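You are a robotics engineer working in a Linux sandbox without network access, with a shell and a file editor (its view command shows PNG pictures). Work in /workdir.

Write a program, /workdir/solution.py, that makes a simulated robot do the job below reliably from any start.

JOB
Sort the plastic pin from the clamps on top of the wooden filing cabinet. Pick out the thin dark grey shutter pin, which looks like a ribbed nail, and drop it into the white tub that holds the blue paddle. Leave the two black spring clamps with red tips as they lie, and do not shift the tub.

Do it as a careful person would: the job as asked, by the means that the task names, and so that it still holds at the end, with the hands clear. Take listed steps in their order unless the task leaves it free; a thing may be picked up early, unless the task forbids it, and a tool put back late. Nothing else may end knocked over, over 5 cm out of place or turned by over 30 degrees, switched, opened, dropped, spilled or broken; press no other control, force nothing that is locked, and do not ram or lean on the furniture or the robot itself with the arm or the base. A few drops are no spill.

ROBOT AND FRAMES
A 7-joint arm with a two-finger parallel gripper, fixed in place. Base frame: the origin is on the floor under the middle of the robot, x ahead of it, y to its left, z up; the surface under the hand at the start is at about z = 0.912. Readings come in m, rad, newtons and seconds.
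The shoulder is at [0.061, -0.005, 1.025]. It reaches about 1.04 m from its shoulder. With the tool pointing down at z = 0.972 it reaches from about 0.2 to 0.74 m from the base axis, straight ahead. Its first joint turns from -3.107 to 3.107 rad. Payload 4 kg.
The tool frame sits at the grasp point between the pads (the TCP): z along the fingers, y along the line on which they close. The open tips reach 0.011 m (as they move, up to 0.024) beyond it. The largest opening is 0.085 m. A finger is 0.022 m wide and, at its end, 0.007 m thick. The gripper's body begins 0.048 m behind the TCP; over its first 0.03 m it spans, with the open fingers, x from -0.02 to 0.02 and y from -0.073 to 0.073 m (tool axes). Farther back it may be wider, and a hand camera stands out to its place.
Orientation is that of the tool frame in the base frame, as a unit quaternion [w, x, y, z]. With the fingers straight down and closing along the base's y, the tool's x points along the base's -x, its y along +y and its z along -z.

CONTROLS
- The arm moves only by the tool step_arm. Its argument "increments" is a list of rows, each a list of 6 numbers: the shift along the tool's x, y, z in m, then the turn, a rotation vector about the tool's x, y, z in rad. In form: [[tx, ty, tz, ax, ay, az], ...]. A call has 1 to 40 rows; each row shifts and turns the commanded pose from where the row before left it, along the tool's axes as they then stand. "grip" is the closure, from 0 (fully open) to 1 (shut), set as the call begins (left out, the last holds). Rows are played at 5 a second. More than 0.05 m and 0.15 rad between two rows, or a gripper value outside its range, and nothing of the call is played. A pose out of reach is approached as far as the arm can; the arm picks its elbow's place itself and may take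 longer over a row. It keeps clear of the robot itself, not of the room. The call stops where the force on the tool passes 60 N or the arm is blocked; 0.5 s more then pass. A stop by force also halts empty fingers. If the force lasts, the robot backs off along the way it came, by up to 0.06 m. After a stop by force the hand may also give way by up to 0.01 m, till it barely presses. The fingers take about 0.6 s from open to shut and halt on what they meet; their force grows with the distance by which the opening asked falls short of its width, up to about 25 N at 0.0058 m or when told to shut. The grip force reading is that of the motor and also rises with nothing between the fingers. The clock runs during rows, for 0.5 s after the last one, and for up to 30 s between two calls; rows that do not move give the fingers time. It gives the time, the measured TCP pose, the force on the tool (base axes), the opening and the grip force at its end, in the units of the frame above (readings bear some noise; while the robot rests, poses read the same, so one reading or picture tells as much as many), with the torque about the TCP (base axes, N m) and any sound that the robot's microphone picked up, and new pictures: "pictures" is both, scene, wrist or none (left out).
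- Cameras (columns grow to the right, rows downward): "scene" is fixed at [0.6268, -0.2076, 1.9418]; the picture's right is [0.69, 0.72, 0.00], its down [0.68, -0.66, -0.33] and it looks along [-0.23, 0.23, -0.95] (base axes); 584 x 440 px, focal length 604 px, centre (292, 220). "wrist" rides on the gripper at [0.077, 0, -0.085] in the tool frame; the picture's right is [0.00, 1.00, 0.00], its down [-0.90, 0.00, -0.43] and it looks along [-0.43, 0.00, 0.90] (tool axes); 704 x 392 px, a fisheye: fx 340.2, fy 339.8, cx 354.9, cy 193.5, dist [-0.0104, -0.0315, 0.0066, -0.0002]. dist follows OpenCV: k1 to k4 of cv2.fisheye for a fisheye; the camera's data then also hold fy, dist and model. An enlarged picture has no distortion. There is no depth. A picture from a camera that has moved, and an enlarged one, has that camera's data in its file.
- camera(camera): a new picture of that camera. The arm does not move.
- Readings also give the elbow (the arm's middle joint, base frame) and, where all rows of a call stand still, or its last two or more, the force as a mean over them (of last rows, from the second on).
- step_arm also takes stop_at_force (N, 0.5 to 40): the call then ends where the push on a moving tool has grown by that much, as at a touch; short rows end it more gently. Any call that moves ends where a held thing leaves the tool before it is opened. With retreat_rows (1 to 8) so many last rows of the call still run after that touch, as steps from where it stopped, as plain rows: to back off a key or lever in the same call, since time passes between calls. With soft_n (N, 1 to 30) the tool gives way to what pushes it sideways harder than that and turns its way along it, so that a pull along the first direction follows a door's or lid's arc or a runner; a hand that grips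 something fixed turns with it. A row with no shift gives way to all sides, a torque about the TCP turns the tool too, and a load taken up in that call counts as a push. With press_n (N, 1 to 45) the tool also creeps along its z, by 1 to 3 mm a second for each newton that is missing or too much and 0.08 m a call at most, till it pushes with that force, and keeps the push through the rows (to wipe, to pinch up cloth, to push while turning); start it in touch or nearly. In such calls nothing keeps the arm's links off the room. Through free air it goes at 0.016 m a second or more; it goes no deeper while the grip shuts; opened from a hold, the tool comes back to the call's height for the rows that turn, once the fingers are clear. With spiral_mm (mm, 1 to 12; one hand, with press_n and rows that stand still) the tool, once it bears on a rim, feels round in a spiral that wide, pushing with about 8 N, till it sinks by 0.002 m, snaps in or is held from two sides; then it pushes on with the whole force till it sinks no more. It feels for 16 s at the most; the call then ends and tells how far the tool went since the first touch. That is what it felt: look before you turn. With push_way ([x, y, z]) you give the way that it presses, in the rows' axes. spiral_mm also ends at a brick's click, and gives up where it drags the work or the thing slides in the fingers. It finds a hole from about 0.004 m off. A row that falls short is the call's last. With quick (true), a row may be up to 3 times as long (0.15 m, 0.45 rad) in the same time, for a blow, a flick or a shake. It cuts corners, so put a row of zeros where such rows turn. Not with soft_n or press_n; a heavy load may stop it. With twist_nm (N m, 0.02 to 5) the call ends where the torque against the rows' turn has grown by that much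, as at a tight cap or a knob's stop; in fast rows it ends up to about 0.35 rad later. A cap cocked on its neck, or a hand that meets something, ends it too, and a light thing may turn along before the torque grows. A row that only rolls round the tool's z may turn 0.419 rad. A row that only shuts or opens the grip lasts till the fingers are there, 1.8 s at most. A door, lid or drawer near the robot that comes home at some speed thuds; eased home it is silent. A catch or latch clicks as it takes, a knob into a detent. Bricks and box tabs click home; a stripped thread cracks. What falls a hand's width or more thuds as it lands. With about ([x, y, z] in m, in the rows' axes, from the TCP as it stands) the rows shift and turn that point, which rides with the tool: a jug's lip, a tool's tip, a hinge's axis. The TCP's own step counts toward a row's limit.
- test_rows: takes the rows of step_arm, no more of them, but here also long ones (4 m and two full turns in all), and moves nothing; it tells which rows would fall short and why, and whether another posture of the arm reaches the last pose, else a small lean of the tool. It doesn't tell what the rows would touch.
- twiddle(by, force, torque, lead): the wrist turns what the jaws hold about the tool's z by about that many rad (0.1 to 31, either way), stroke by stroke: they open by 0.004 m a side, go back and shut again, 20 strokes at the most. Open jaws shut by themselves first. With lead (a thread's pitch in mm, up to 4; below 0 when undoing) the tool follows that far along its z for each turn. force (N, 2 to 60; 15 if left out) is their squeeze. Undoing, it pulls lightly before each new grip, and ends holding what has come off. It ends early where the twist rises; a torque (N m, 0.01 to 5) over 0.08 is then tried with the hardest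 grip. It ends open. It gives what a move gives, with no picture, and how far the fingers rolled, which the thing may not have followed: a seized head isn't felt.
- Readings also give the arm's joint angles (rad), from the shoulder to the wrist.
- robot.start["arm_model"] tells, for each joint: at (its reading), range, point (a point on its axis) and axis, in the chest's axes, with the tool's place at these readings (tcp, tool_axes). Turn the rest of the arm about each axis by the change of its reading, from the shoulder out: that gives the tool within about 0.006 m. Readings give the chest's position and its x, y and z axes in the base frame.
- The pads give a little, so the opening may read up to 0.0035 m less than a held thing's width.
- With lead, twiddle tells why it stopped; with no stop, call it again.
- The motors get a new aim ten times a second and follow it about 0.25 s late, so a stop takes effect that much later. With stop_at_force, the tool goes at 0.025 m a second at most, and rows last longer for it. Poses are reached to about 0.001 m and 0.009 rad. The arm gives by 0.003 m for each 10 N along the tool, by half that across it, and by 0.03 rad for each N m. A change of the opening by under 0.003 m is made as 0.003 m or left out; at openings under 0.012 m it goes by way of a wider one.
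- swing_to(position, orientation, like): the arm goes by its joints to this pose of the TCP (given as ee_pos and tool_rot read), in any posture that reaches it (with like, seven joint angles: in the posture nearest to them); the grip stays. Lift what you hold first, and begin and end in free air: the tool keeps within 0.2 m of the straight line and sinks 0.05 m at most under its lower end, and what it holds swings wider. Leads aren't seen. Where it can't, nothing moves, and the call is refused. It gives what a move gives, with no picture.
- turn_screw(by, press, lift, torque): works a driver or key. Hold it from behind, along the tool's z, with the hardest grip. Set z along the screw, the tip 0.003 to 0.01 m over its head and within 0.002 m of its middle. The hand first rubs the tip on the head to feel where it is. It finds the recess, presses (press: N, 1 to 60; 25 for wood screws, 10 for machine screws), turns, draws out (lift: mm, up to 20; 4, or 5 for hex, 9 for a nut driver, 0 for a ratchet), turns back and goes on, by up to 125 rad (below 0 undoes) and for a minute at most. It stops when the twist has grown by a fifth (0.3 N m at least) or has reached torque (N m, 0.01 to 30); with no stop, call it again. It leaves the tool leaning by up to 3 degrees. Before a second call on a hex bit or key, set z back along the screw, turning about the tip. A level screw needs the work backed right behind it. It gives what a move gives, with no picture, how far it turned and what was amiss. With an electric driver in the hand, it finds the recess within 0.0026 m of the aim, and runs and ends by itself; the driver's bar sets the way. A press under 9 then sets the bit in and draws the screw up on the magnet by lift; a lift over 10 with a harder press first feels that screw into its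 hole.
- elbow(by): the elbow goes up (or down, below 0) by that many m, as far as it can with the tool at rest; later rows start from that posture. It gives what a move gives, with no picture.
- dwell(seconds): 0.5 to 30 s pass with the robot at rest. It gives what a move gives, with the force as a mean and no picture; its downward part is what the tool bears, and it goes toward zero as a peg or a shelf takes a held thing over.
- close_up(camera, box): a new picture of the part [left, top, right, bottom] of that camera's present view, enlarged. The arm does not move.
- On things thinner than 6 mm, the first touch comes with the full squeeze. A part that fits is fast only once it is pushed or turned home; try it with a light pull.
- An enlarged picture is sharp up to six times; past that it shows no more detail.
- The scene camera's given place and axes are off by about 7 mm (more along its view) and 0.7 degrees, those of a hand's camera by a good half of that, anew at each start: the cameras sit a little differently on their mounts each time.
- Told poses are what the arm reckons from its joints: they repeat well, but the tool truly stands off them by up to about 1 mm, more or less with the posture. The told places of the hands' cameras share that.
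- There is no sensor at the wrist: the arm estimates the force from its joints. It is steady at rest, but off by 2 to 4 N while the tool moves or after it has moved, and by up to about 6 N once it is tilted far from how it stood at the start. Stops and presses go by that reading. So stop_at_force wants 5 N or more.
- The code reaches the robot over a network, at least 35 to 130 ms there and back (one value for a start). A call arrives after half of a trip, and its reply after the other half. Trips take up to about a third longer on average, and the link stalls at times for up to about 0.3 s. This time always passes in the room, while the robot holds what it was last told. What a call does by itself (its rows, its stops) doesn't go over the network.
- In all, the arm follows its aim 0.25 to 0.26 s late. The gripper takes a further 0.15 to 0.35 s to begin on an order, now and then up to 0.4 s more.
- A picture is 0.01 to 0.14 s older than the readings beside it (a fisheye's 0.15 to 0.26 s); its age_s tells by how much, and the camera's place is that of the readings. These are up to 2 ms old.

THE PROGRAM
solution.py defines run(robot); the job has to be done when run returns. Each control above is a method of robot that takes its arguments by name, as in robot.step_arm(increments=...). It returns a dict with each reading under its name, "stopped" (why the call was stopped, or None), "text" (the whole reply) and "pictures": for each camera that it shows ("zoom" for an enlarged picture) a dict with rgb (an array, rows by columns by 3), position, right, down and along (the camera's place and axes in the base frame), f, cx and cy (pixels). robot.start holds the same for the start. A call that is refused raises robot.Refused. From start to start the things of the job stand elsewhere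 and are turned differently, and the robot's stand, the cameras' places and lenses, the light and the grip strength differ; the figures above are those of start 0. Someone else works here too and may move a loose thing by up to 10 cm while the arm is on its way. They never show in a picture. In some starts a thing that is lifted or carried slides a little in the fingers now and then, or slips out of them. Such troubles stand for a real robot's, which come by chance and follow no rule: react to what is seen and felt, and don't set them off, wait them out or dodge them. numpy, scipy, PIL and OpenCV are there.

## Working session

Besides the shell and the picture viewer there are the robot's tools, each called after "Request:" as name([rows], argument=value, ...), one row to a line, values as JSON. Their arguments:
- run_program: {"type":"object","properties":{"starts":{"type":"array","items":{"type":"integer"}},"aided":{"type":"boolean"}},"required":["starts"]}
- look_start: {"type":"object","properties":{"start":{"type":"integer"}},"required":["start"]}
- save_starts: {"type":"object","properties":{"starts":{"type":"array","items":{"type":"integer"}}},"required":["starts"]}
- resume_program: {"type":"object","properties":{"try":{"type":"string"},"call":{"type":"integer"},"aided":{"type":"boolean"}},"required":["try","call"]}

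Start 0 reads:
time_s: 0.0
ee_pos: [0.3646, -0.0932, 1.2267]
tool_rot: [0.0, 0.0, 1.0, 0.0]
wrist_force: [0.0, 0.0, 0.0]
ft_torque: [0.0, 0.0, 0.0]
finger_gap: 0.0853
finger_force: 0.0
joint angles: [0.175, 0.033, 0.508, 1.248, -0.017, 1.866, -2.815]
elbow: [0.0781, -0.003, 1.4449]
chest position: [-0.0, 0.0001, 1.0246]
chest axes: [[1.0, 0.0, 0.0], [0.0, 1.0, 0.0], [0.0, 0.0, 1.0]]
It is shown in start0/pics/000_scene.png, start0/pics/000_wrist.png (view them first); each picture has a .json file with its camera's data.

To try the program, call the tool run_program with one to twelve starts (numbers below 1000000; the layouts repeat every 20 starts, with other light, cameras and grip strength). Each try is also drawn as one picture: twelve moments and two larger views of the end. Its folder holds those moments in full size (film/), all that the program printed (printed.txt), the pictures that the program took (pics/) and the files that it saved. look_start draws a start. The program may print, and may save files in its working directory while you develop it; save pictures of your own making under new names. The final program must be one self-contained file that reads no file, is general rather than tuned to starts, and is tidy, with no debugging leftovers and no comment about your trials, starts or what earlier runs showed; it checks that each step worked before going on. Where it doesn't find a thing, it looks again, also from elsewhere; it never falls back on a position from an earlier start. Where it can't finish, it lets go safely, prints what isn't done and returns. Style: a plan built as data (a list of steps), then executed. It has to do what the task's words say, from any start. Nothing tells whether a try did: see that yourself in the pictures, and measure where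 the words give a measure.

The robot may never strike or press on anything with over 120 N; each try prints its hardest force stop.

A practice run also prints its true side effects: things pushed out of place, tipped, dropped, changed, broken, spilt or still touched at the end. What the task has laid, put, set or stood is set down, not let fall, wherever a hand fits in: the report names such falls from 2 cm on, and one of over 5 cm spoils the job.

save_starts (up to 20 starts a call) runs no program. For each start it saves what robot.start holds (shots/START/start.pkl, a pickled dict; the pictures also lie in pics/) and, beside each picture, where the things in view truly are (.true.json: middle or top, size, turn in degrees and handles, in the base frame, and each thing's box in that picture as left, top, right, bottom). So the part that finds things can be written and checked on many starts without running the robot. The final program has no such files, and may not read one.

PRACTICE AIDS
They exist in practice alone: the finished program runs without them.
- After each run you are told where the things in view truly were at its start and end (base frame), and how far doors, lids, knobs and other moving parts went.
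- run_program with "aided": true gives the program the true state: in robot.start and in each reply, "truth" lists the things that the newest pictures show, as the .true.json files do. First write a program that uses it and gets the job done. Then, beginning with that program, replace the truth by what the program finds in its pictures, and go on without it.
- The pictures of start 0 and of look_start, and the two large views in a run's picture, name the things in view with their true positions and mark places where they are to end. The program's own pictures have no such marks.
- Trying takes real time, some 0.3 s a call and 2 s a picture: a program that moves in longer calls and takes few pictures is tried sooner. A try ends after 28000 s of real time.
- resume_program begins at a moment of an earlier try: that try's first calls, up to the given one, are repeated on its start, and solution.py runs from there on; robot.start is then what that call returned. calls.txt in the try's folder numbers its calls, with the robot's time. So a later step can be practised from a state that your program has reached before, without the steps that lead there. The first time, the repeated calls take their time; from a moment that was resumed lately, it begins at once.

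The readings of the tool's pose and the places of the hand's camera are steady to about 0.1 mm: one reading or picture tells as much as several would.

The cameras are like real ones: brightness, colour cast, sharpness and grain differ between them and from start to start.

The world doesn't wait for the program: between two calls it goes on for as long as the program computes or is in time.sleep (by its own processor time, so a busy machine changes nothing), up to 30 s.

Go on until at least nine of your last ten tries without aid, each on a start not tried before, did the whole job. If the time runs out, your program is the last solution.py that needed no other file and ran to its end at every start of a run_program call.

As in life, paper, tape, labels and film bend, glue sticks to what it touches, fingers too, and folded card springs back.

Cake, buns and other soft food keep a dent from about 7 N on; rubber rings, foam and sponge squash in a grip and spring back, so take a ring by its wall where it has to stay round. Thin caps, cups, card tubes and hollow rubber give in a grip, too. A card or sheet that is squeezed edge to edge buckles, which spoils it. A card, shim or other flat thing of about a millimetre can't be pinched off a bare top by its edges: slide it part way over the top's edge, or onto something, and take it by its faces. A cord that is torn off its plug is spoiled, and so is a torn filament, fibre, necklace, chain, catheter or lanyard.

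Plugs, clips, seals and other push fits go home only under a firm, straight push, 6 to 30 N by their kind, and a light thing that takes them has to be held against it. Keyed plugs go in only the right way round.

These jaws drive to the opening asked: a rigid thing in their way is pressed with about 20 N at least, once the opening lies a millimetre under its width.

```bash
cd /workdir; ls -laR . | head -50; cat start0/pics/*.json; nproc; python3 -c "import cv2, scipy, numpy; print(cv2.__version__, scipy.__version__, numpy.__version__)"; pip list 2>/dev/null
```

```text
.:
total 16
drwxr-xr-x  4 agent agent 4096 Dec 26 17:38 .
drwxr-xr-x 22 root  root  4096 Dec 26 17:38 ..
drwxr-xr-x  2 agent agent 4096 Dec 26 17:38 pics
drwxr-xr-x  3 agent agent 4096 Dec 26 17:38 start0

./pics:
total 8
drwxr-xr-x 2 agent agent 4096 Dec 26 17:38 .
drwxr-xr-x 4 agent agent 4096 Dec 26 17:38 ..

./start0:
total 12
drwxr-xr-x 3 agent agent 4096 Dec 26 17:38 .
drwxr-xr-x 4 agent agent 4096 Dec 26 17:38 ..
drwxr-xr-x 2 agent agent 4096 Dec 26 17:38 pics

./start0/pics:
total 776
drwxr-xr-x 2 agent agent   4096 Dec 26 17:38 .
drwxr-xr-x 3 agent agent   4096 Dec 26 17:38 ..
-rw-r--r-- 1 agent agent    196 Jan  1  1970 000_scene.json
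-rw-r--r-- 1 agent agent 388955 Jan  1  1970 000_scene.png
-rw-r--r-- 1 agent agent    272 Jan  1  1970 000_wrist.json
-rw-r--r-- 1 agent agent 386727 Jan  1  1970 000_wrist.png
{"position": [0.6268, -0.2076, 1.9418], "right": [0.6936, 0.7203, 0.0], "down": [0.681, -0.6558, -0.3258], "along": [-0.2347, 0.226, -0.9454], "f": 604.4, "cx": 292.0, "cy": 220.0, "age_s": 0.035}{"position": [0.2872, -0.0935, 1.3116], "right": [0.0003, 1.0, 0.0], "down": [0.9029, -0.0002, 0.4298], "along": [0.4298, -0.0001, -0.9029], "f": 340.2, "cx": 354.9, "cy": 193.5, "fy": 339.8, "dist": [-0.0104, -0.0315, 0.0066, -0.0002], "model": "fisheye", "age_s": 0.201}2
4.12.0 1.16.1 2.3.5
```

View /workdir/start0/pics/000_scene.png

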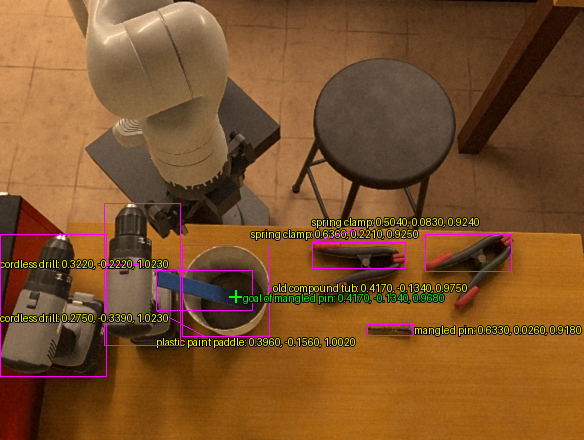

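View /workdir/start0/pics/000_wrist.png

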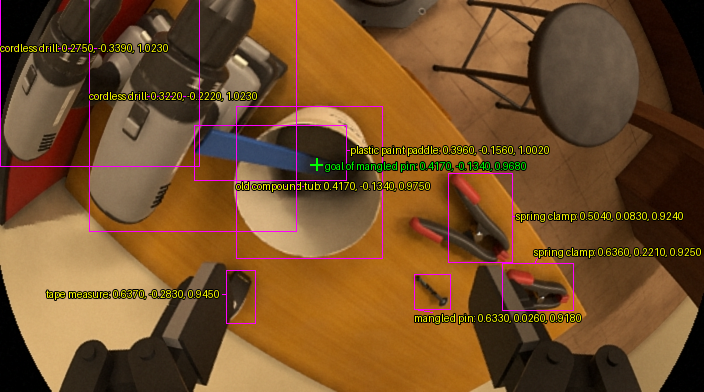

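Request:
save_starts(starts=[0,1,2,3,4,5,6,7,8,9,10,11,12,13,14,15,16,17,18,19])

```text
shots/0: start.pkl, pics/000_scene.true.json, pics/000_wrist.true.json
shots/1: start.pkl, pics/000_scene.true.json, pics/000_wrist.true.json
shots/2: start.pkl, pics/000_scene.true.json, pics/000_wrist.true.json
shots/3: start.pkl, pics/000_scene.true.json, pics/000_wrist.true.json
shots/4: start.pkl, pics/000_scene.true.json, pics/000_wrist.true.json
shots/5: start.pkl, pics/000_scene.true.json, pics/000_wrist.true.json
shots/6: start.pkl, pics/000_scene.true.json, pics/000_wrist.true.json
shots/7: start.pkl, pics/000_scene.true.json, pics/000_wrist.true.json
shots/8: start.pkl, pics/000_scene.true.json, pics/000_wrist.true.json
shots/9: start.pkl, pics/000_scene.true.json, pics/000_wrist.true.json
shots/10: start.pkl, pics/000_scene.true.json, pics/000_wrist.true.json
shots/11: start.pkl, pics/000_scene.true.json, pics/000_wrist.true.json
shots/12: start.pkl, pics/000_scene.true.json, pics/000_wrist.true.json
shots/13: start.pkl, pics/000_scene.true.json, pics/000_wrist.true.json
shots/14: start.pkl, pics/000_scene.true.json, pics/000_wrist.true.json
shots/15: start.pkl, pics/000_scene.true.json, pics/000_wrist.true.json
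shots/16: start.pkl, pics/000_scene.true.json, pics/000_wrist.true.json
shots/17: start.pkl, pics/000_scene.true.json, pics/000_wrist.true.json
shots/18: start.pkl, pics/000_scene.true.json, pics/000_wrist.true.json
shots/19: start.pkl, pics/000_scene.true.json, pics/000_wrist.true.json
```

```bash
cd /workdir; ls shots/0 shots/0/pics; cat shots/0/pics/000_scene.true.json; echo; cat shots/0/pics/000_wrist.true.json; echo; python3 -c "
import pickle
s=pickle.load(open('shots/0/start.pkl','rb'))
for k,v in s.items():
    if k=='pictures':
        for c,p in v.items(): print(c,{a:(b if a!='rgb' else b.shape) for a,b in p.items()})
    else: print(k,v)
"
python3 -c "
import cv2,numpy as np
for cam in ['scene','wrist']:
  for part in range(2):
    ims=[]
    for i in range(part*10,part*10+10):
        im=cv2.imread(f'shots/{i}/pics/000_{cam}.png'); cv2.putText(im,str(i),(5,25),0,1,(0,255,0),2); ims.append(im)
    ims+= [np.zeros_like(ims[0])]*2
    M=np.vstack([np.hstack(ims[r*3:r*3+3]) for r in range(4)])
    cv2.imwrite(f'/tmp/m_{cam}{part}.png',M)
"
```

```text
shots/0:
pics
start.pkl

shots/0/pics:
000_scene.json
000_scene.png
000_scene.true.json
000_wrist.json
000_wrist.png
000_wrist.true.json
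{"time_s": 0.0, "things": [{"name": "mangled pin", "centre": [0.633, 0.026, 0.918], "size": [0.018, 0.018, 0.076], "yaw": 135.0, "tilt": 86, "foot_top_z": [0.904, 0.932], "box": [367, 324, 413, 335]}, {"name": "old compound tub", "centre": [0.417, -0.134, 0.975], "size": [0.132, 0.129, 0.125], "yaw": -155.0, "tilt": 0, "foot_top_z": [0.912, 1.037], "box": [182, 245, 269, 336]}, {"name": "spring clamp", "centre": [0.636, 0.221, 0.925], "size": [0.152, 0.043, 0.023], "yaw": 81.0, "tilt": 1, "foot_top_z": [0.911, 0.938], "handles": [[0.652, 0.182, 0.924]], "box": [425, 234, 511, 271]}, {"name": "spring clamp", "centre": [0.504, 0.083, 0.924], "size": [0.152, 0.043, 0.023], "yaw": 54.0, "tilt": 2, "foot_top_z": [0.911, 0.938], "handles": [[0.5, 0.04, 0.923]], "box": [312, 242, 405, 268]}, {"name": "plastic paint paddle", "centre": [0.396, -0.156, 1.002], "size": [0.024, 0.005, 0.21], "yaw": 134.0, "tilt": 37, "foot_top_z": [0.916, 1.087], "box": [156, 270, 252, 310]}, {"name": "cordless drill", "centre": [0.322, -0.222, 1.023], "size": [0.186, 0.075, 0.222], "yaw": 140.0, "tilt": 0, "foot_top_z": [0.912, 1.134], "handles": [[0.352, -0.247, 1.018]], "box": [104, 203, 180, 345]}, {"name": "cordless drill", "centre": [0.275, -0.339, 1.023], "size": [0.186, 0.075, 0.222], "yaw": 127.0, "tilt": 0, "foot_top_z": [0.912, 1.134], "handles": [[0.298, -0.371, 1.018]], "box": [0, 234, 106, 376]}, {"name": "tape measure", "centre": [0.637, -0.283, 0.945], "size": [0.072, 0.032, 0.067], "yaw": 135.0, "tilt": 1, "foot_top_z": [0.912, 0.979]}]}
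{"time_s": 0.0, "things": [{"name": "mangled pin", "centre": [0.633, 0.026, 0.918], "size": [0.018, 0.018, 0.076], "yaw": 135.0, "tilt": 86, "foot_top_z": [0.904, 0.932], "box": [414, 274, 450, 309]}, {"name": "old compound tub", "centre": [0.417, -0.134, 0.975], "size": [0.132, 0.129, 0.125], "yaw": -155.0, "tilt": 0, "foot_top_z": [0.912, 1.037], "box": [236, 106, 382, 258]}, {"name": "spring clamp", "centre": [0.636, 0.221, 0.925], "size": [0.152, 0.043, 0.023], "yaw": 81.0, "tilt": 1, "foot_top_z": [0.911, 0.938], "handles": [[0.652, 0.182, 0.924]], "box": [502, 263, 573, 310]}, {"name": "spring clamp", "centre": [0.504, 0.083, 0.924], "size": [0.152, 0.043, 0.023], "yaw": 54.0, "tilt": 2, "foot_top_z": [0.911, 0.938], "handles": [[0.5, 0.04, 0.923]], "box": [448, 173, 512, 262]}, {"name": "plastic paint paddle", "centre": [0.396, -0.156, 1.002], "size": [0.024, 0.005, 0.21], "yaw": 134.0, "tilt": 37, "foot_top_z": [0.916, 1.087], "box": [194, 125, 346, 180]}, {"name": "cordless drill", "centre": [0.322, -0.222, 1.023], "size": [0.186, 0.075, 0.222], "yaw": 140.0, "tilt": 0, "foot_top_z": [0.912, 1.134], "handles": [[0.352, -0.247, 1.018]], "box": [89, -34, 296, 231]}, {"name": "cordless drill", "centre": [0.275, -0.339, 1.023], "size": [0.186, 0.075, 0.222], "yaw": 127.0, "tilt": 0, "foot_top_z": [0.912, 1.134], "handles": [[0.298, -0.371, 1.018]], "box": [0, -65, 199, 166]}, {"name": "tape measure", "centre": [0.637, -0.283, 0.945], "size": [0.072, 0.032, 0.067], "yaw": 135.0, "tilt": 1, "foot_top_z": [0.912, 0.979], "box": [226, 270, 255, 323]}]}
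stopped None
text time_s: 0.0
ee_pos: [0.3646, -0.0932, 1.2267]
tool_rot: [0.0, 0.0, 1.0, 0.0]
wrist_force: [0.0, 0.0, 0.0]
ft_torque: [0.0, 0.0, 0.0]
finger_gap: 0.0853
finger_force: 0.0
joint angles: [0.175, 0.033, 0.508, 1.248, -0.017, 1.866, -2.815]
elbow: [0.0781, -0.003, 1.4449]
chest position: [-0.0, 0.0001, 1.0246]
chest axes: [[1.0, 0.0, 0.0], [0.0, 1.0, 0.0], [0.0, 0.0, 1.0]]
time_s 0.0
ee_pos [0.3646, -0.0932, 1.2267]
tool_rot [0.0, 0.0, 1.0, 0.0]
wrist_force [0.0, 0.0, 0.0]
ft_torque [0.0, 0.0, 0.0]
finger_gap 0.0853
finger_force 0.0
joint angles [0.175, 0.033, 0.508, 1.248, -0.017, 1.866, -2.815]
elbow [0.0781, -0.003, 1.4449]
chest position [-0.0, 0.0001, 1.0246]
chest axes [[1.0, 0.0, 0.0], [0.0, 1.0, 0.0], [0.0, 0.0, 1.0]]
scene {'position': array([ 0.6268, -0.2076,  1.9418]), 'right': array([0.6936, 0.7203, 0.    ]), 'down': array([ 0.681 , -0.6558, -0.3258]), 'along': array([-0.2347,  0.226 , -0.9454]), 'f': 604.4, 'cx': 292.0, 'cy': 220.0, 'age_s': 0.035, 'rgb': (440, 584, 3)}
wrist {'position': array([ 0.2872, -0.0935,  1.3116]), 'right': array([3.e-04, 1.e+00, 0.e+00]), 'down': array([ 9.029e-01, -2.000e-04,  4.298e-01]), 'along': array([ 4.298e-01, -1.000e-04, -9.029e-01]), 'f': 340.2, 'cx': 354.9, 'cy': 193.5, 'fy': 339.8, 'dist': array([-0.0104, -0.0315,  0.0066, -0.0002]), 'model': 'fisheye', 'age_s': 0.201, 'rgb': (392, 704, 3)}
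arm_model {'at': [0.17488, 0.03316, 0.50702, 1.24721, -0.01728, 1.86628, -2.81522], 'range': [[-3.05433, 3.05433], [-2.19911, 2.19911], [-3.05433, 3.05433], [0.03491, 2.53073], [-3.05433, 3.05433], [-2.04204, 2.04204], [-3.05433, 3.05433]], 'point': [[0.06, 0.0, -0.1284], [0.0609, -0.0053, 0.0], [0.0689, -0.0104, 0.2103], [0.0779, -0.0031, 0.4204], [0.2689, -0.0612, 0.4808], [0.3649, -0.0936, 0.5116], [0.3648, -0.0933, 0.3441]], 'axis': [[0.0, 0.0, 1.0], [-0.174, 0.9847, 0.0], [-0.0327, -0.0058, -0.9994], [0.3258, 0.9453, -0.0161], [-0.9062, 0.3074, -0.2903], [0.3211, 0.947, 0.0005], [0.0007, -0.0007, 1.0]], 'slides': [False, False, False, False, False, False, False], 'tcp': [0.3647, -0.0932, 0.2021], 'tool_axes': [[-1.0, 0.0005, 0.0007], [0.0005, 1.0, 0.0008], [-0.0007, 0.0007, -1.0]]}
```

View /tmp/m_scene0.png

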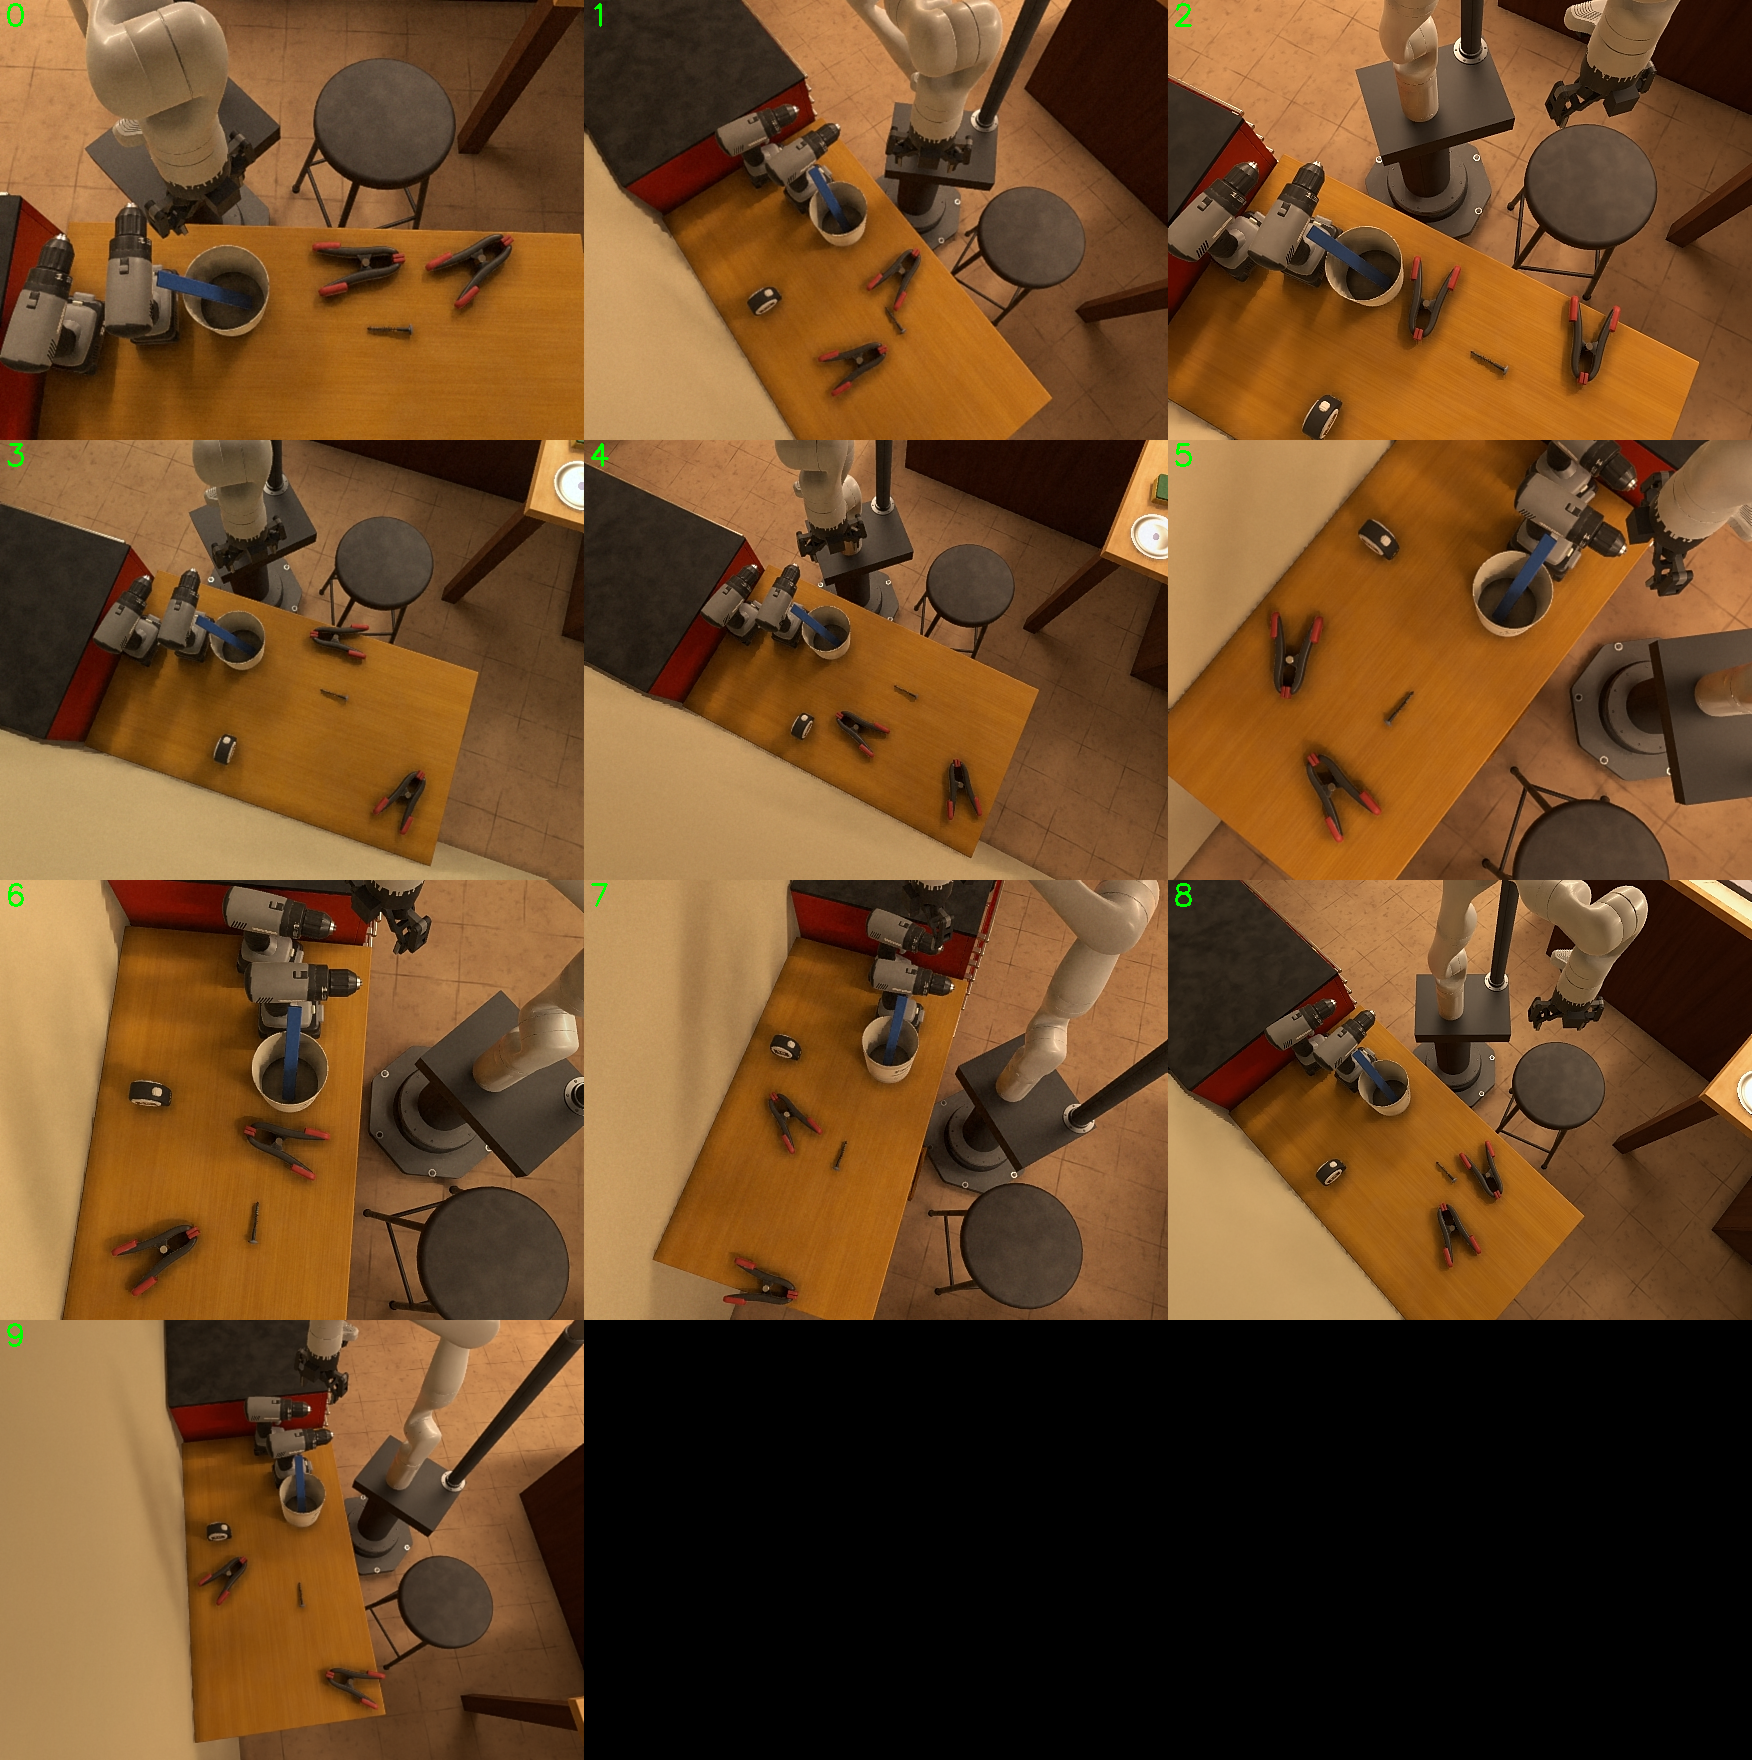

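View /tmp/m_scene1.png

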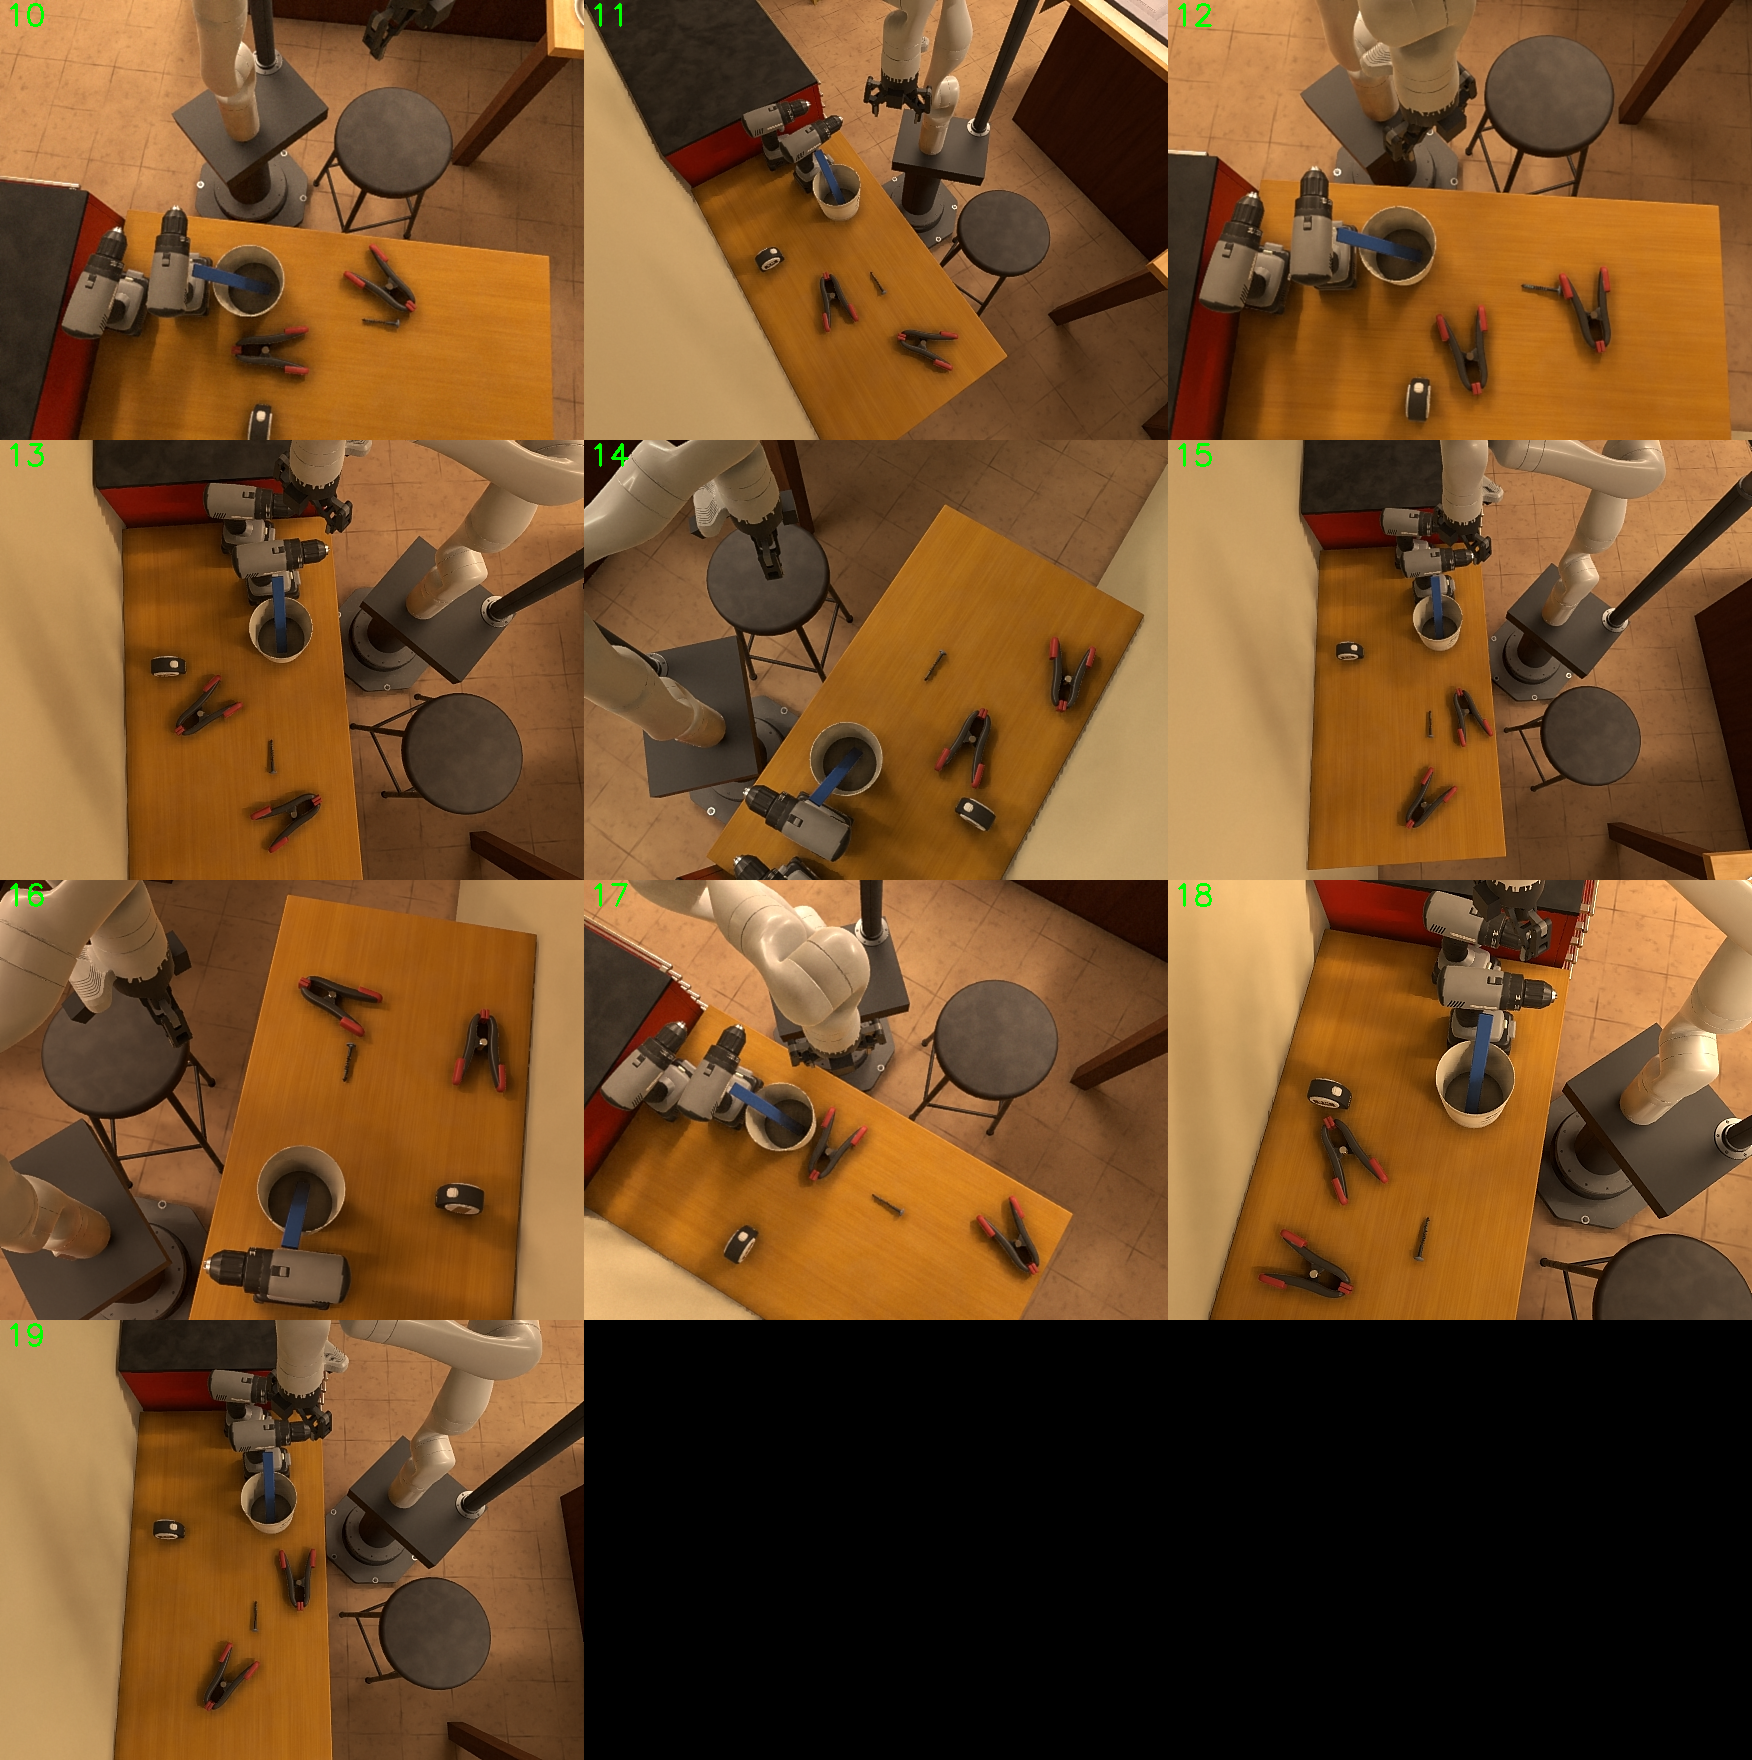

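```bash
cd /workdir; python3 -c "
import pickle,json,numpy as np
for i in range(20):
    s=pickle.load(open(f'shots/{i}/start.pkl','rb'))
    T=json.load(open(f'shots/{i}/pics/000_scene.true.json'))['things']
    print(i,'ee',s['ee_pos'],s['tool_rot'],'cam',s['pictures']['scene']['position'],s['pictures']['scene']['f'], 'sh',s['arm_model']['point'][1], s['chest position'])
    print('    q',s['joint angles'], s['pictures']['wrist']['f'], s['pictures']['wrist']['rgb'].shape)
    for t in T:
        if t['name'] in('mangled pin','old compound tub','plastic paint paddle'): print('    ',t['name'],t['centre'],t['size'],t['yaw'],t['tilt'],t['foot_top_z'])
"
```

```text
0 ee [0.3646, -0.0932, 1.2267] [0.0, 0.0, 1.0, 0.0] cam [ 0.6268 -0.2076  1.9418] 604.4 sh [0.0609, -0.0053, 0.0] [-0.0, 0.0001, 1.0246]
    q [0.175, 0.033, 0.508, 1.248, -0.017, 1.866, -2.815] 340.2 (392, 704, 3)
     mangled pin [0.633, 0.026, 0.918] [0.018, 0.018, 0.076] 135.0 86 [0.904, 0.932]
     old compound tub [0.417, -0.134, 0.975] [0.132, 0.129, 0.125] -155.0 0 [0.912, 1.037]
     plastic paint paddle [0.396, -0.156, 1.002] [0.024, 0.005, 0.21] 134.0 37 [0.916, 1.087]
1 ee [0.3751, -0.0314, 1.2273] [0.001, 0.001, 1.0, 0.0] cam [ 0.7332 -0.0651  1.9176] 409.7 sh [0.0651, 0.0017, 0.0] [0.0001, -0.0, 1.0248]
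    q [1.895, -0.473, 1.215, 1.265, 0.489, 2.002, 2.641] 340.2 (392, 704, 3)
     mangled pin [0.633, -0.045, 0.918] [0.018, 0.018, 0.076] 135.0 86 [0.904, 0.932]
     old compound tub [0.417, -0.205, 0.975] [0.132, 0.129, 0.125] -155.0 0 [0.912, 1.037]
     plastic paint paddle [0.396, -0.227, 1.002] [0.024, 0.005, 0.21] 134.0 37 [0.916, 1.087]
2 ee [0.4177, 0.1925, 1.2272] [0.0, 0.0, 1.0, 0.0] cam [ 0.7339 -0.1171  1.9423] 537.2 sh [0.0614, -0.0052, 0.0] [-0.0, -0.0001, 1.0248]
    q [0.267, 0.286, -0.363, 0.953, 0.108, 1.918, 2.562] 340.2 (392, 704, 3)
     mangled pin [0.704, -0.045, 0.918] [0.018, 0.018, 0.076] 135.0 86 [0.904, 0.932]
     old compound tub [0.488, -0.205, 0.975] [0.132, 0.129, 0.125] -155.0 0 [0.912, 1.037]
3 ee [0.3692, -0.0753, 1.2267] [0.0, 0.0, 1.0, 0.0] cam [ 0.7478 -0.1773  2.038 ] 440.8 sh [0.0612, -0.0052, 0.0] [0.0001, -0.0, 1.0248]
    q [0.222, 0.031, 0.494, 1.248, -0.016, 1.866, -2.875] 340.2 (392, 704, 3)
     mangled pin [0.668, -0.009, 0.918] [0.018, 0.018, 0.076] 135.0 86 [0.904, 0.932]
     old compound tub [0.453, -0.17, 0.975] [0.132, 0.129, 0.125] -155.0 0 [0.912, 1.037]
     plastic paint paddle [0.431, -0.191, 1.002] [0.024, 0.005, 0.21] 134.0 37 [0.916, 1.087]
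4 ee [0.3644, -0.0942, 1.2585] [0.0, 0.001, 1.0, 0.0] cam [ 0.8174 -0.1425  2.0358] 395.1 sh [0.0622, -0.0049, 0.0] [-0.0, -0.0, 1.0247]
    q [0.426, 0.068, 0.829, 1.119, -0.056, 1.976, -2.763] 340.2 (392, 704, 3)
     mangled pin [0.668, -0.009, 0.918] [0.018, 0.018, 0.076] 135.0 86 [0.904, 0.932]
     old compound tub [0.453, -0.17, 0.975] [0.132, 0.129, 0.125] -155.0 0 [0.912, 1.037]
     plastic paint paddle [0.431, -0.191, 1.002] [0.024, 0.005, 0.21] 134.0 37 [0.916, 1.087]
5 ee [0.323, -0.1931, 1.2271] [0.0, 0.0, 1.0, 0.0] cam [0.6114 0.0302 2.0207] 604.4 sh [0.0594, -0.0053, 0.0] [0.0, -0.0002, 1.0248]
    q [-0.115, 0.054, 0.574, 1.229, -0.03, 1.868, -2.461] 340.2 (392, 704, 3)
     mangled pin [0.704, -0.045, 0.918] [0.018, 0.018, 0.076] 135.0 86 [0.904, 0.932]
     old compound tub [0.488, -0.205, 0.975] [0.132, 0.129, 0.125] -155.0 0 [0.912, 1.037]
     plastic paint paddle [0.466, -0.227, 1.002] [0.024, 0.005, 0.21] 134.0 37 [0.916, 1.087]
6 ee [0.2453, -0.2855, 1.2273] [0.0, 0.0, 1.0, 0.0] cam [ 0.6125 -0.055   1.9981] 583.3 sh [0.0567, -0.0043, 0.0] [0.0, -0.0001, 1.0249]
    q [-0.651, 0.091, 0.407, 1.187, -0.037, 1.873, -2.096] 340.2 (392, 704, 3)
     mangled pin [0.668, -0.08, 0.918] [0.018, 0.018, 0.076] 135.0 86 [0.904, 0.932]
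     old compound tub [0.453, -0.24, 0.975] [0.132, 0.129, 0.125] -155.0 0 [0.912, 1.037]
     plastic paint paddle [0.431, -0.262, 1.002] [0.024, 0.005, 0.21] 134.0 37 [0.916, 1.087]
7 ee [0.2482, -0.2825, 1.2272] [0.0, 0.0, 1.0, 0.0] cam [0.6429 0.2421 2.0056] 460.2 sh [0.0568, -0.0043, 0.0] [0.0001, 0.0, 1.0248]
    q [-0.641, 0.089, 0.403, 1.189, -0.037, 1.873, -2.11] 340.2 (392, 704, 3)
     mangled pin [0.597, -0.009, 0.918] [0.018, 0.018, 0.076] 135.0 86 [0.904, 0.932]
     old compound tub [0.382, -0.17, 0.975] [0.132, 0.129, 0.125] -155.0 0 [0.912, 1.037]
     plastic paint paddle [0.36, -0.191, 1.002] [0.024, 0.005, 0.21] 134.0 37 [0.916, 1.087]
8 ee [0.3859, 0.2494, 1.2276] [0.001, -0.001, 1.0, 0.0] cam [0.8006 0.0311 1.9973] 389.7 sh [0.0631, -0.0044, 0.0] [-0.0, -0.0001, 1.0247]
    q [0.611, 0.278, -0.065, 0.944, 0.019, 1.918, 2.477] 340.2 (392, 704, 3)
     mangled pin [0.668, -0.009, 0.918] [0.018, 0.018, 0.076] 135.0 86 [0.904, 0.932]
     old compound tub [0.453, -0.17, 0.975] [0.132, 0.129, 0.125] -155.0 0 [0.912, 1.037]
9 ee [0.272, -0.2597, 1.227] [0.0, 0.0, 1.0, 0.0] cam [0.8724 0.0994 2.0173] 387.1 sh [0.0572, -0.0046, 0.0] [-0.0001, 0.0002, 1.0248]
    q [-0.553, 0.079, 0.384, 1.199, -0.03, 1.871, -2.213] 340.2 (392, 704, 3)
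     mangled pin [0.668, -0.009, 0.918] [0.018, 0.018, 0.076] 135.0 86 [0.904, 0.932]
     old compound tub [0.453, -0.17, 0.975] [0.132, 0.129, 0.125] -155.0 0 [0.912, 1.037]
     plastic paint paddle [0.431, -0.191, 1.002] [0.024, 0.005, 0.21] 134.0 37 [0.916, 1.087]
10 ee [0.3363, 0.1681, 1.2743] [0.0, 0.0, 1.0, 0.0] cam [ 0.5989 -0.2466  1.8957] 476.2 sh [0.0625, -0.0048, 0.0] [0.0, -0.0, 1.0251]
    q [0.485, 0.103, -0.072, 1.005, 0.009, 2.033, 2.59] 340.2 (392, 704, 3)
     mangled pin [0.668, -0.08, 0.918] [0.018, 0.018, 0.076] 135.0 86 [0.904, 0.932]
     old compound tub [0.453, -0.24, 0.975] [0.132, 0.129, 0.125] -155.0 0 [0.912, 1.037]
11 ee [0.363, -0.0999, 1.2623] [0.001, -0.002, 1.0, 0.0] cam [ 0.9256 -0.0248  1.9682] 384.0 sh [0.0622, -0.0049, 0.0] [0.0001, -0.0001, 1.0247]
    q [0.417, 0.073, 0.85, 1.103, -0.061, 1.988, -2.731] 340.2 (392, 704, 3)
     mangled pin [0.668, -0.08, 0.918] [0.018, 0.018, 0.076] 135.0 86 [0.904, 0.932]
     old compound tub [0.453, -0.24, 0.975] [0.132, 0.129, 0.125] -155.0 0 [0.912, 1.037]
     plastic paint paddle [0.431, -0.262, 1.002] [0.024, 0.005, 0.21] 134.0 37 [0.916, 1.087]
12 ee [0.3693, -0.0731, 1.2272] [0.0, -0.001, 1.0, -0.001] cam [ 0.6225 -0.2556  1.9676] 549.2 sh [0.0606, -0.0053, 0.0] [0.0, 0.0001, 1.0248]
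    q [0.11, 0.033, 0.367, 1.246, -0.01, 1.866, -2.887] 340.2 (392, 704, 3)
     mangled pin [0.636, -0.051, 0.918] [0.018, 0.018, 0.076] 145.0 86 [0.904, 0.932]
     old compound tub [0.417, -0.205, 0.975] [0.132, 0.129, 0.125] -155.0 0 [0.912, 1.037]
     plastic paint paddle [0.396, -0.227, 1.002] [0.024, 0.005, 0.21] 134.0 37 [0.916, 1.087]
13 ee [0.2595, -0.2724, 1.2274] [0.0, 0.0, 1.0, 0.0] cam [ 0.5709 -0.058   1.9785] 461.5 sh [0.0571, -0.0045, 0.0] [0.0, -0.0001, 1.0248]
    q [-0.578, 0.084, 0.422, 1.194, -0.037, 1.871, -2.154] 340.2 (392, 704, 3)
     mangled pin [0.633, -0.045, 0.918] [0.018, 0.018, 0.076] 135.0 86 [0.904, 0.932]
     old compound tub [0.417, -0.205, 0.975] [0.132, 0.129, 0.125] -155.0 0 [0.912, 1.037]
     plastic paint paddle [0.396, -0.227, 1.002] [0.024, 0.005, 0.21] 134.0 37 [0.916, 1.087]
14 ee [0.3409, 0.1597, 1.2477] [0.0, 0.003, 1.0, 0.001] cam [ 0.4209 -0.272   2.0396] 546.7 sh [0.0625, -0.0047, 0.0] [0.0001, -0.0001, 1.0248]
    q [0.494, 0.07, -0.019, 1.134, 0.0, 1.937, 2.623] 340.2 (392, 704, 3)
     mangled pin [0.597, -0.009, 0.918] [0.018, 0.018, 0.076] 135.0 86 [0.904, 0.932]
     old compound tub [0.382, -0.17, 0.975] [0.132, 0.129, 0.125] -155.0 0 [0.912, 1.037]
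     plastic paint paddle [0.36, -0.191, 1.002] [0.024, 0.005, 0.21] 134.0 37 [0.916, 1.087]
15 ee [0.3065, -0.2176, 1.2275] [0.0, -0.001, 1.0, 0.0] cam [0.6662 0.1053 2.0004] 393.7 sh [0.0573, -0.0047, 0.0] [0.0001, -0.0001, 1.0247]
    q [-0.524, 0.063, 0.227, 1.211, -0.016, 1.869, -2.395] 340.2 (392, 704, 3)
     mangled pin [0.633, -0.045, 0.918] [0.018, 0.018, 0.076] 135.0 86 [0.904, 0.932]
     old compound tub [0.417, -0.205, 0.975] [0.132, 0.129, 0.125] -155.0 0 [0.912, 1.037]
     plastic paint paddle [0.396, -0.227, 1.002] [0.024, 0.005, 0.21] 134.0 37 [0.916, 1.087]
16 ee [0.3713, 0.0592, 1.2276] [0.001, 0.0, 1.0, 0.0] cam [ 0.299  -0.3455  1.9509] 604.4 sh [0.0557, -0.0033, 0.0] [-0.0001, 0.0001, 1.0248]
    q [-0.916, 0.264, -1.513, 1.21, 0.279, 1.902, 2.641] 340.2 (392, 704, 3)
     mangled pin [0.633, -0.045, 0.918] [0.018, 0.018, 0.076] 135.0 86 [0.904, 0.932]
     old compound tub [0.417, -0.205, 0.975] [0.132, 0.129, 0.125] -155.0 0 [0.912, 1.037]
     plastic paint paddle [0.396, -0.227, 1.002] [0.024, 0.005, 0.21] 134.0 37 [0.916, 1.087]
17 ee [0.3771, 0.0072, 1.2275] [0.001, 0.0, 1.0, 0.001] cam [0.5954 0.0101 2.0348] 530.1 sh [0.065, 0.002, 0.0] [-0.0001, 0.0, 1.025]
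    q [1.946, -0.394, 1.292, 1.265, 0.408, 1.957, 2.628] 340.2 (392, 704, 3)
     mangled pin [0.633, 0.026, 0.918] [0.018, 0.018, 0.076] 135.0 86 [0.904, 0.932]
     old compound tub [0.417, -0.134, 0.975] [0.132, 0.129, 0.125] -155.0 0 [0.912, 1.037]
     plastic paint paddle [0.396, -0.156, 1.002] [0.024, 0.005, 0.21] 134.0 37 [0.916, 1.087]
18 ee [0.2558, -0.276, 1.2274] [0.0, 0.0, 1.0, 0.0] cam [0.5793 0.0883 1.9675] 604.4 sh [0.0569, -0.0044, 0.0] [-0.0, -0.0002, 1.0246]
    q [-0.62, 0.086, 0.393, 1.192, -0.035, 1.871, -2.142] 340.2 (392, 704, 3)
     mangled pin [0.597, -0.009, 0.918] [0.018, 0.018, 0.076] 135.0 86 [0.904, 0.932]
     old compound tub [0.382, -0.17, 0.975] [0.132, 0.129, 0.125] -155.0 0 [0.912, 1.037]
     plastic paint paddle [0.36, -0.191, 1.002] [0.024, 0.005, 0.21] 134.0 37 [0.916, 1.087]
19 ee [0.3019, -0.2243, 1.2273] [0.0, 0.0, 1.0, 0.0] cam [0.6205 0.0619 1.9948] 429.0 sh [0.057, -0.0045, 0.0] [0.0, -0.0002, 1.0248]
    q [-0.585, 0.066, 0.187, 1.21, -0.012, 1.869, -2.374] 340.2 (392, 704, 3)
     mangled pin [0.633, -0.045, 0.918] [0.018, 0.018, 0.076] 135.0 86 [0.904, 0.932]
     old compound tub [0.417, -0.205, 0.975] [0.132, 0.129, 0.125] -155.0 0 [0.912, 1.037]
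     plastic paint paddle [0.396, -0.227, 1.002] [0.024, 0.005, 0.21] 134.0 37 [0.916, 1.087]
```

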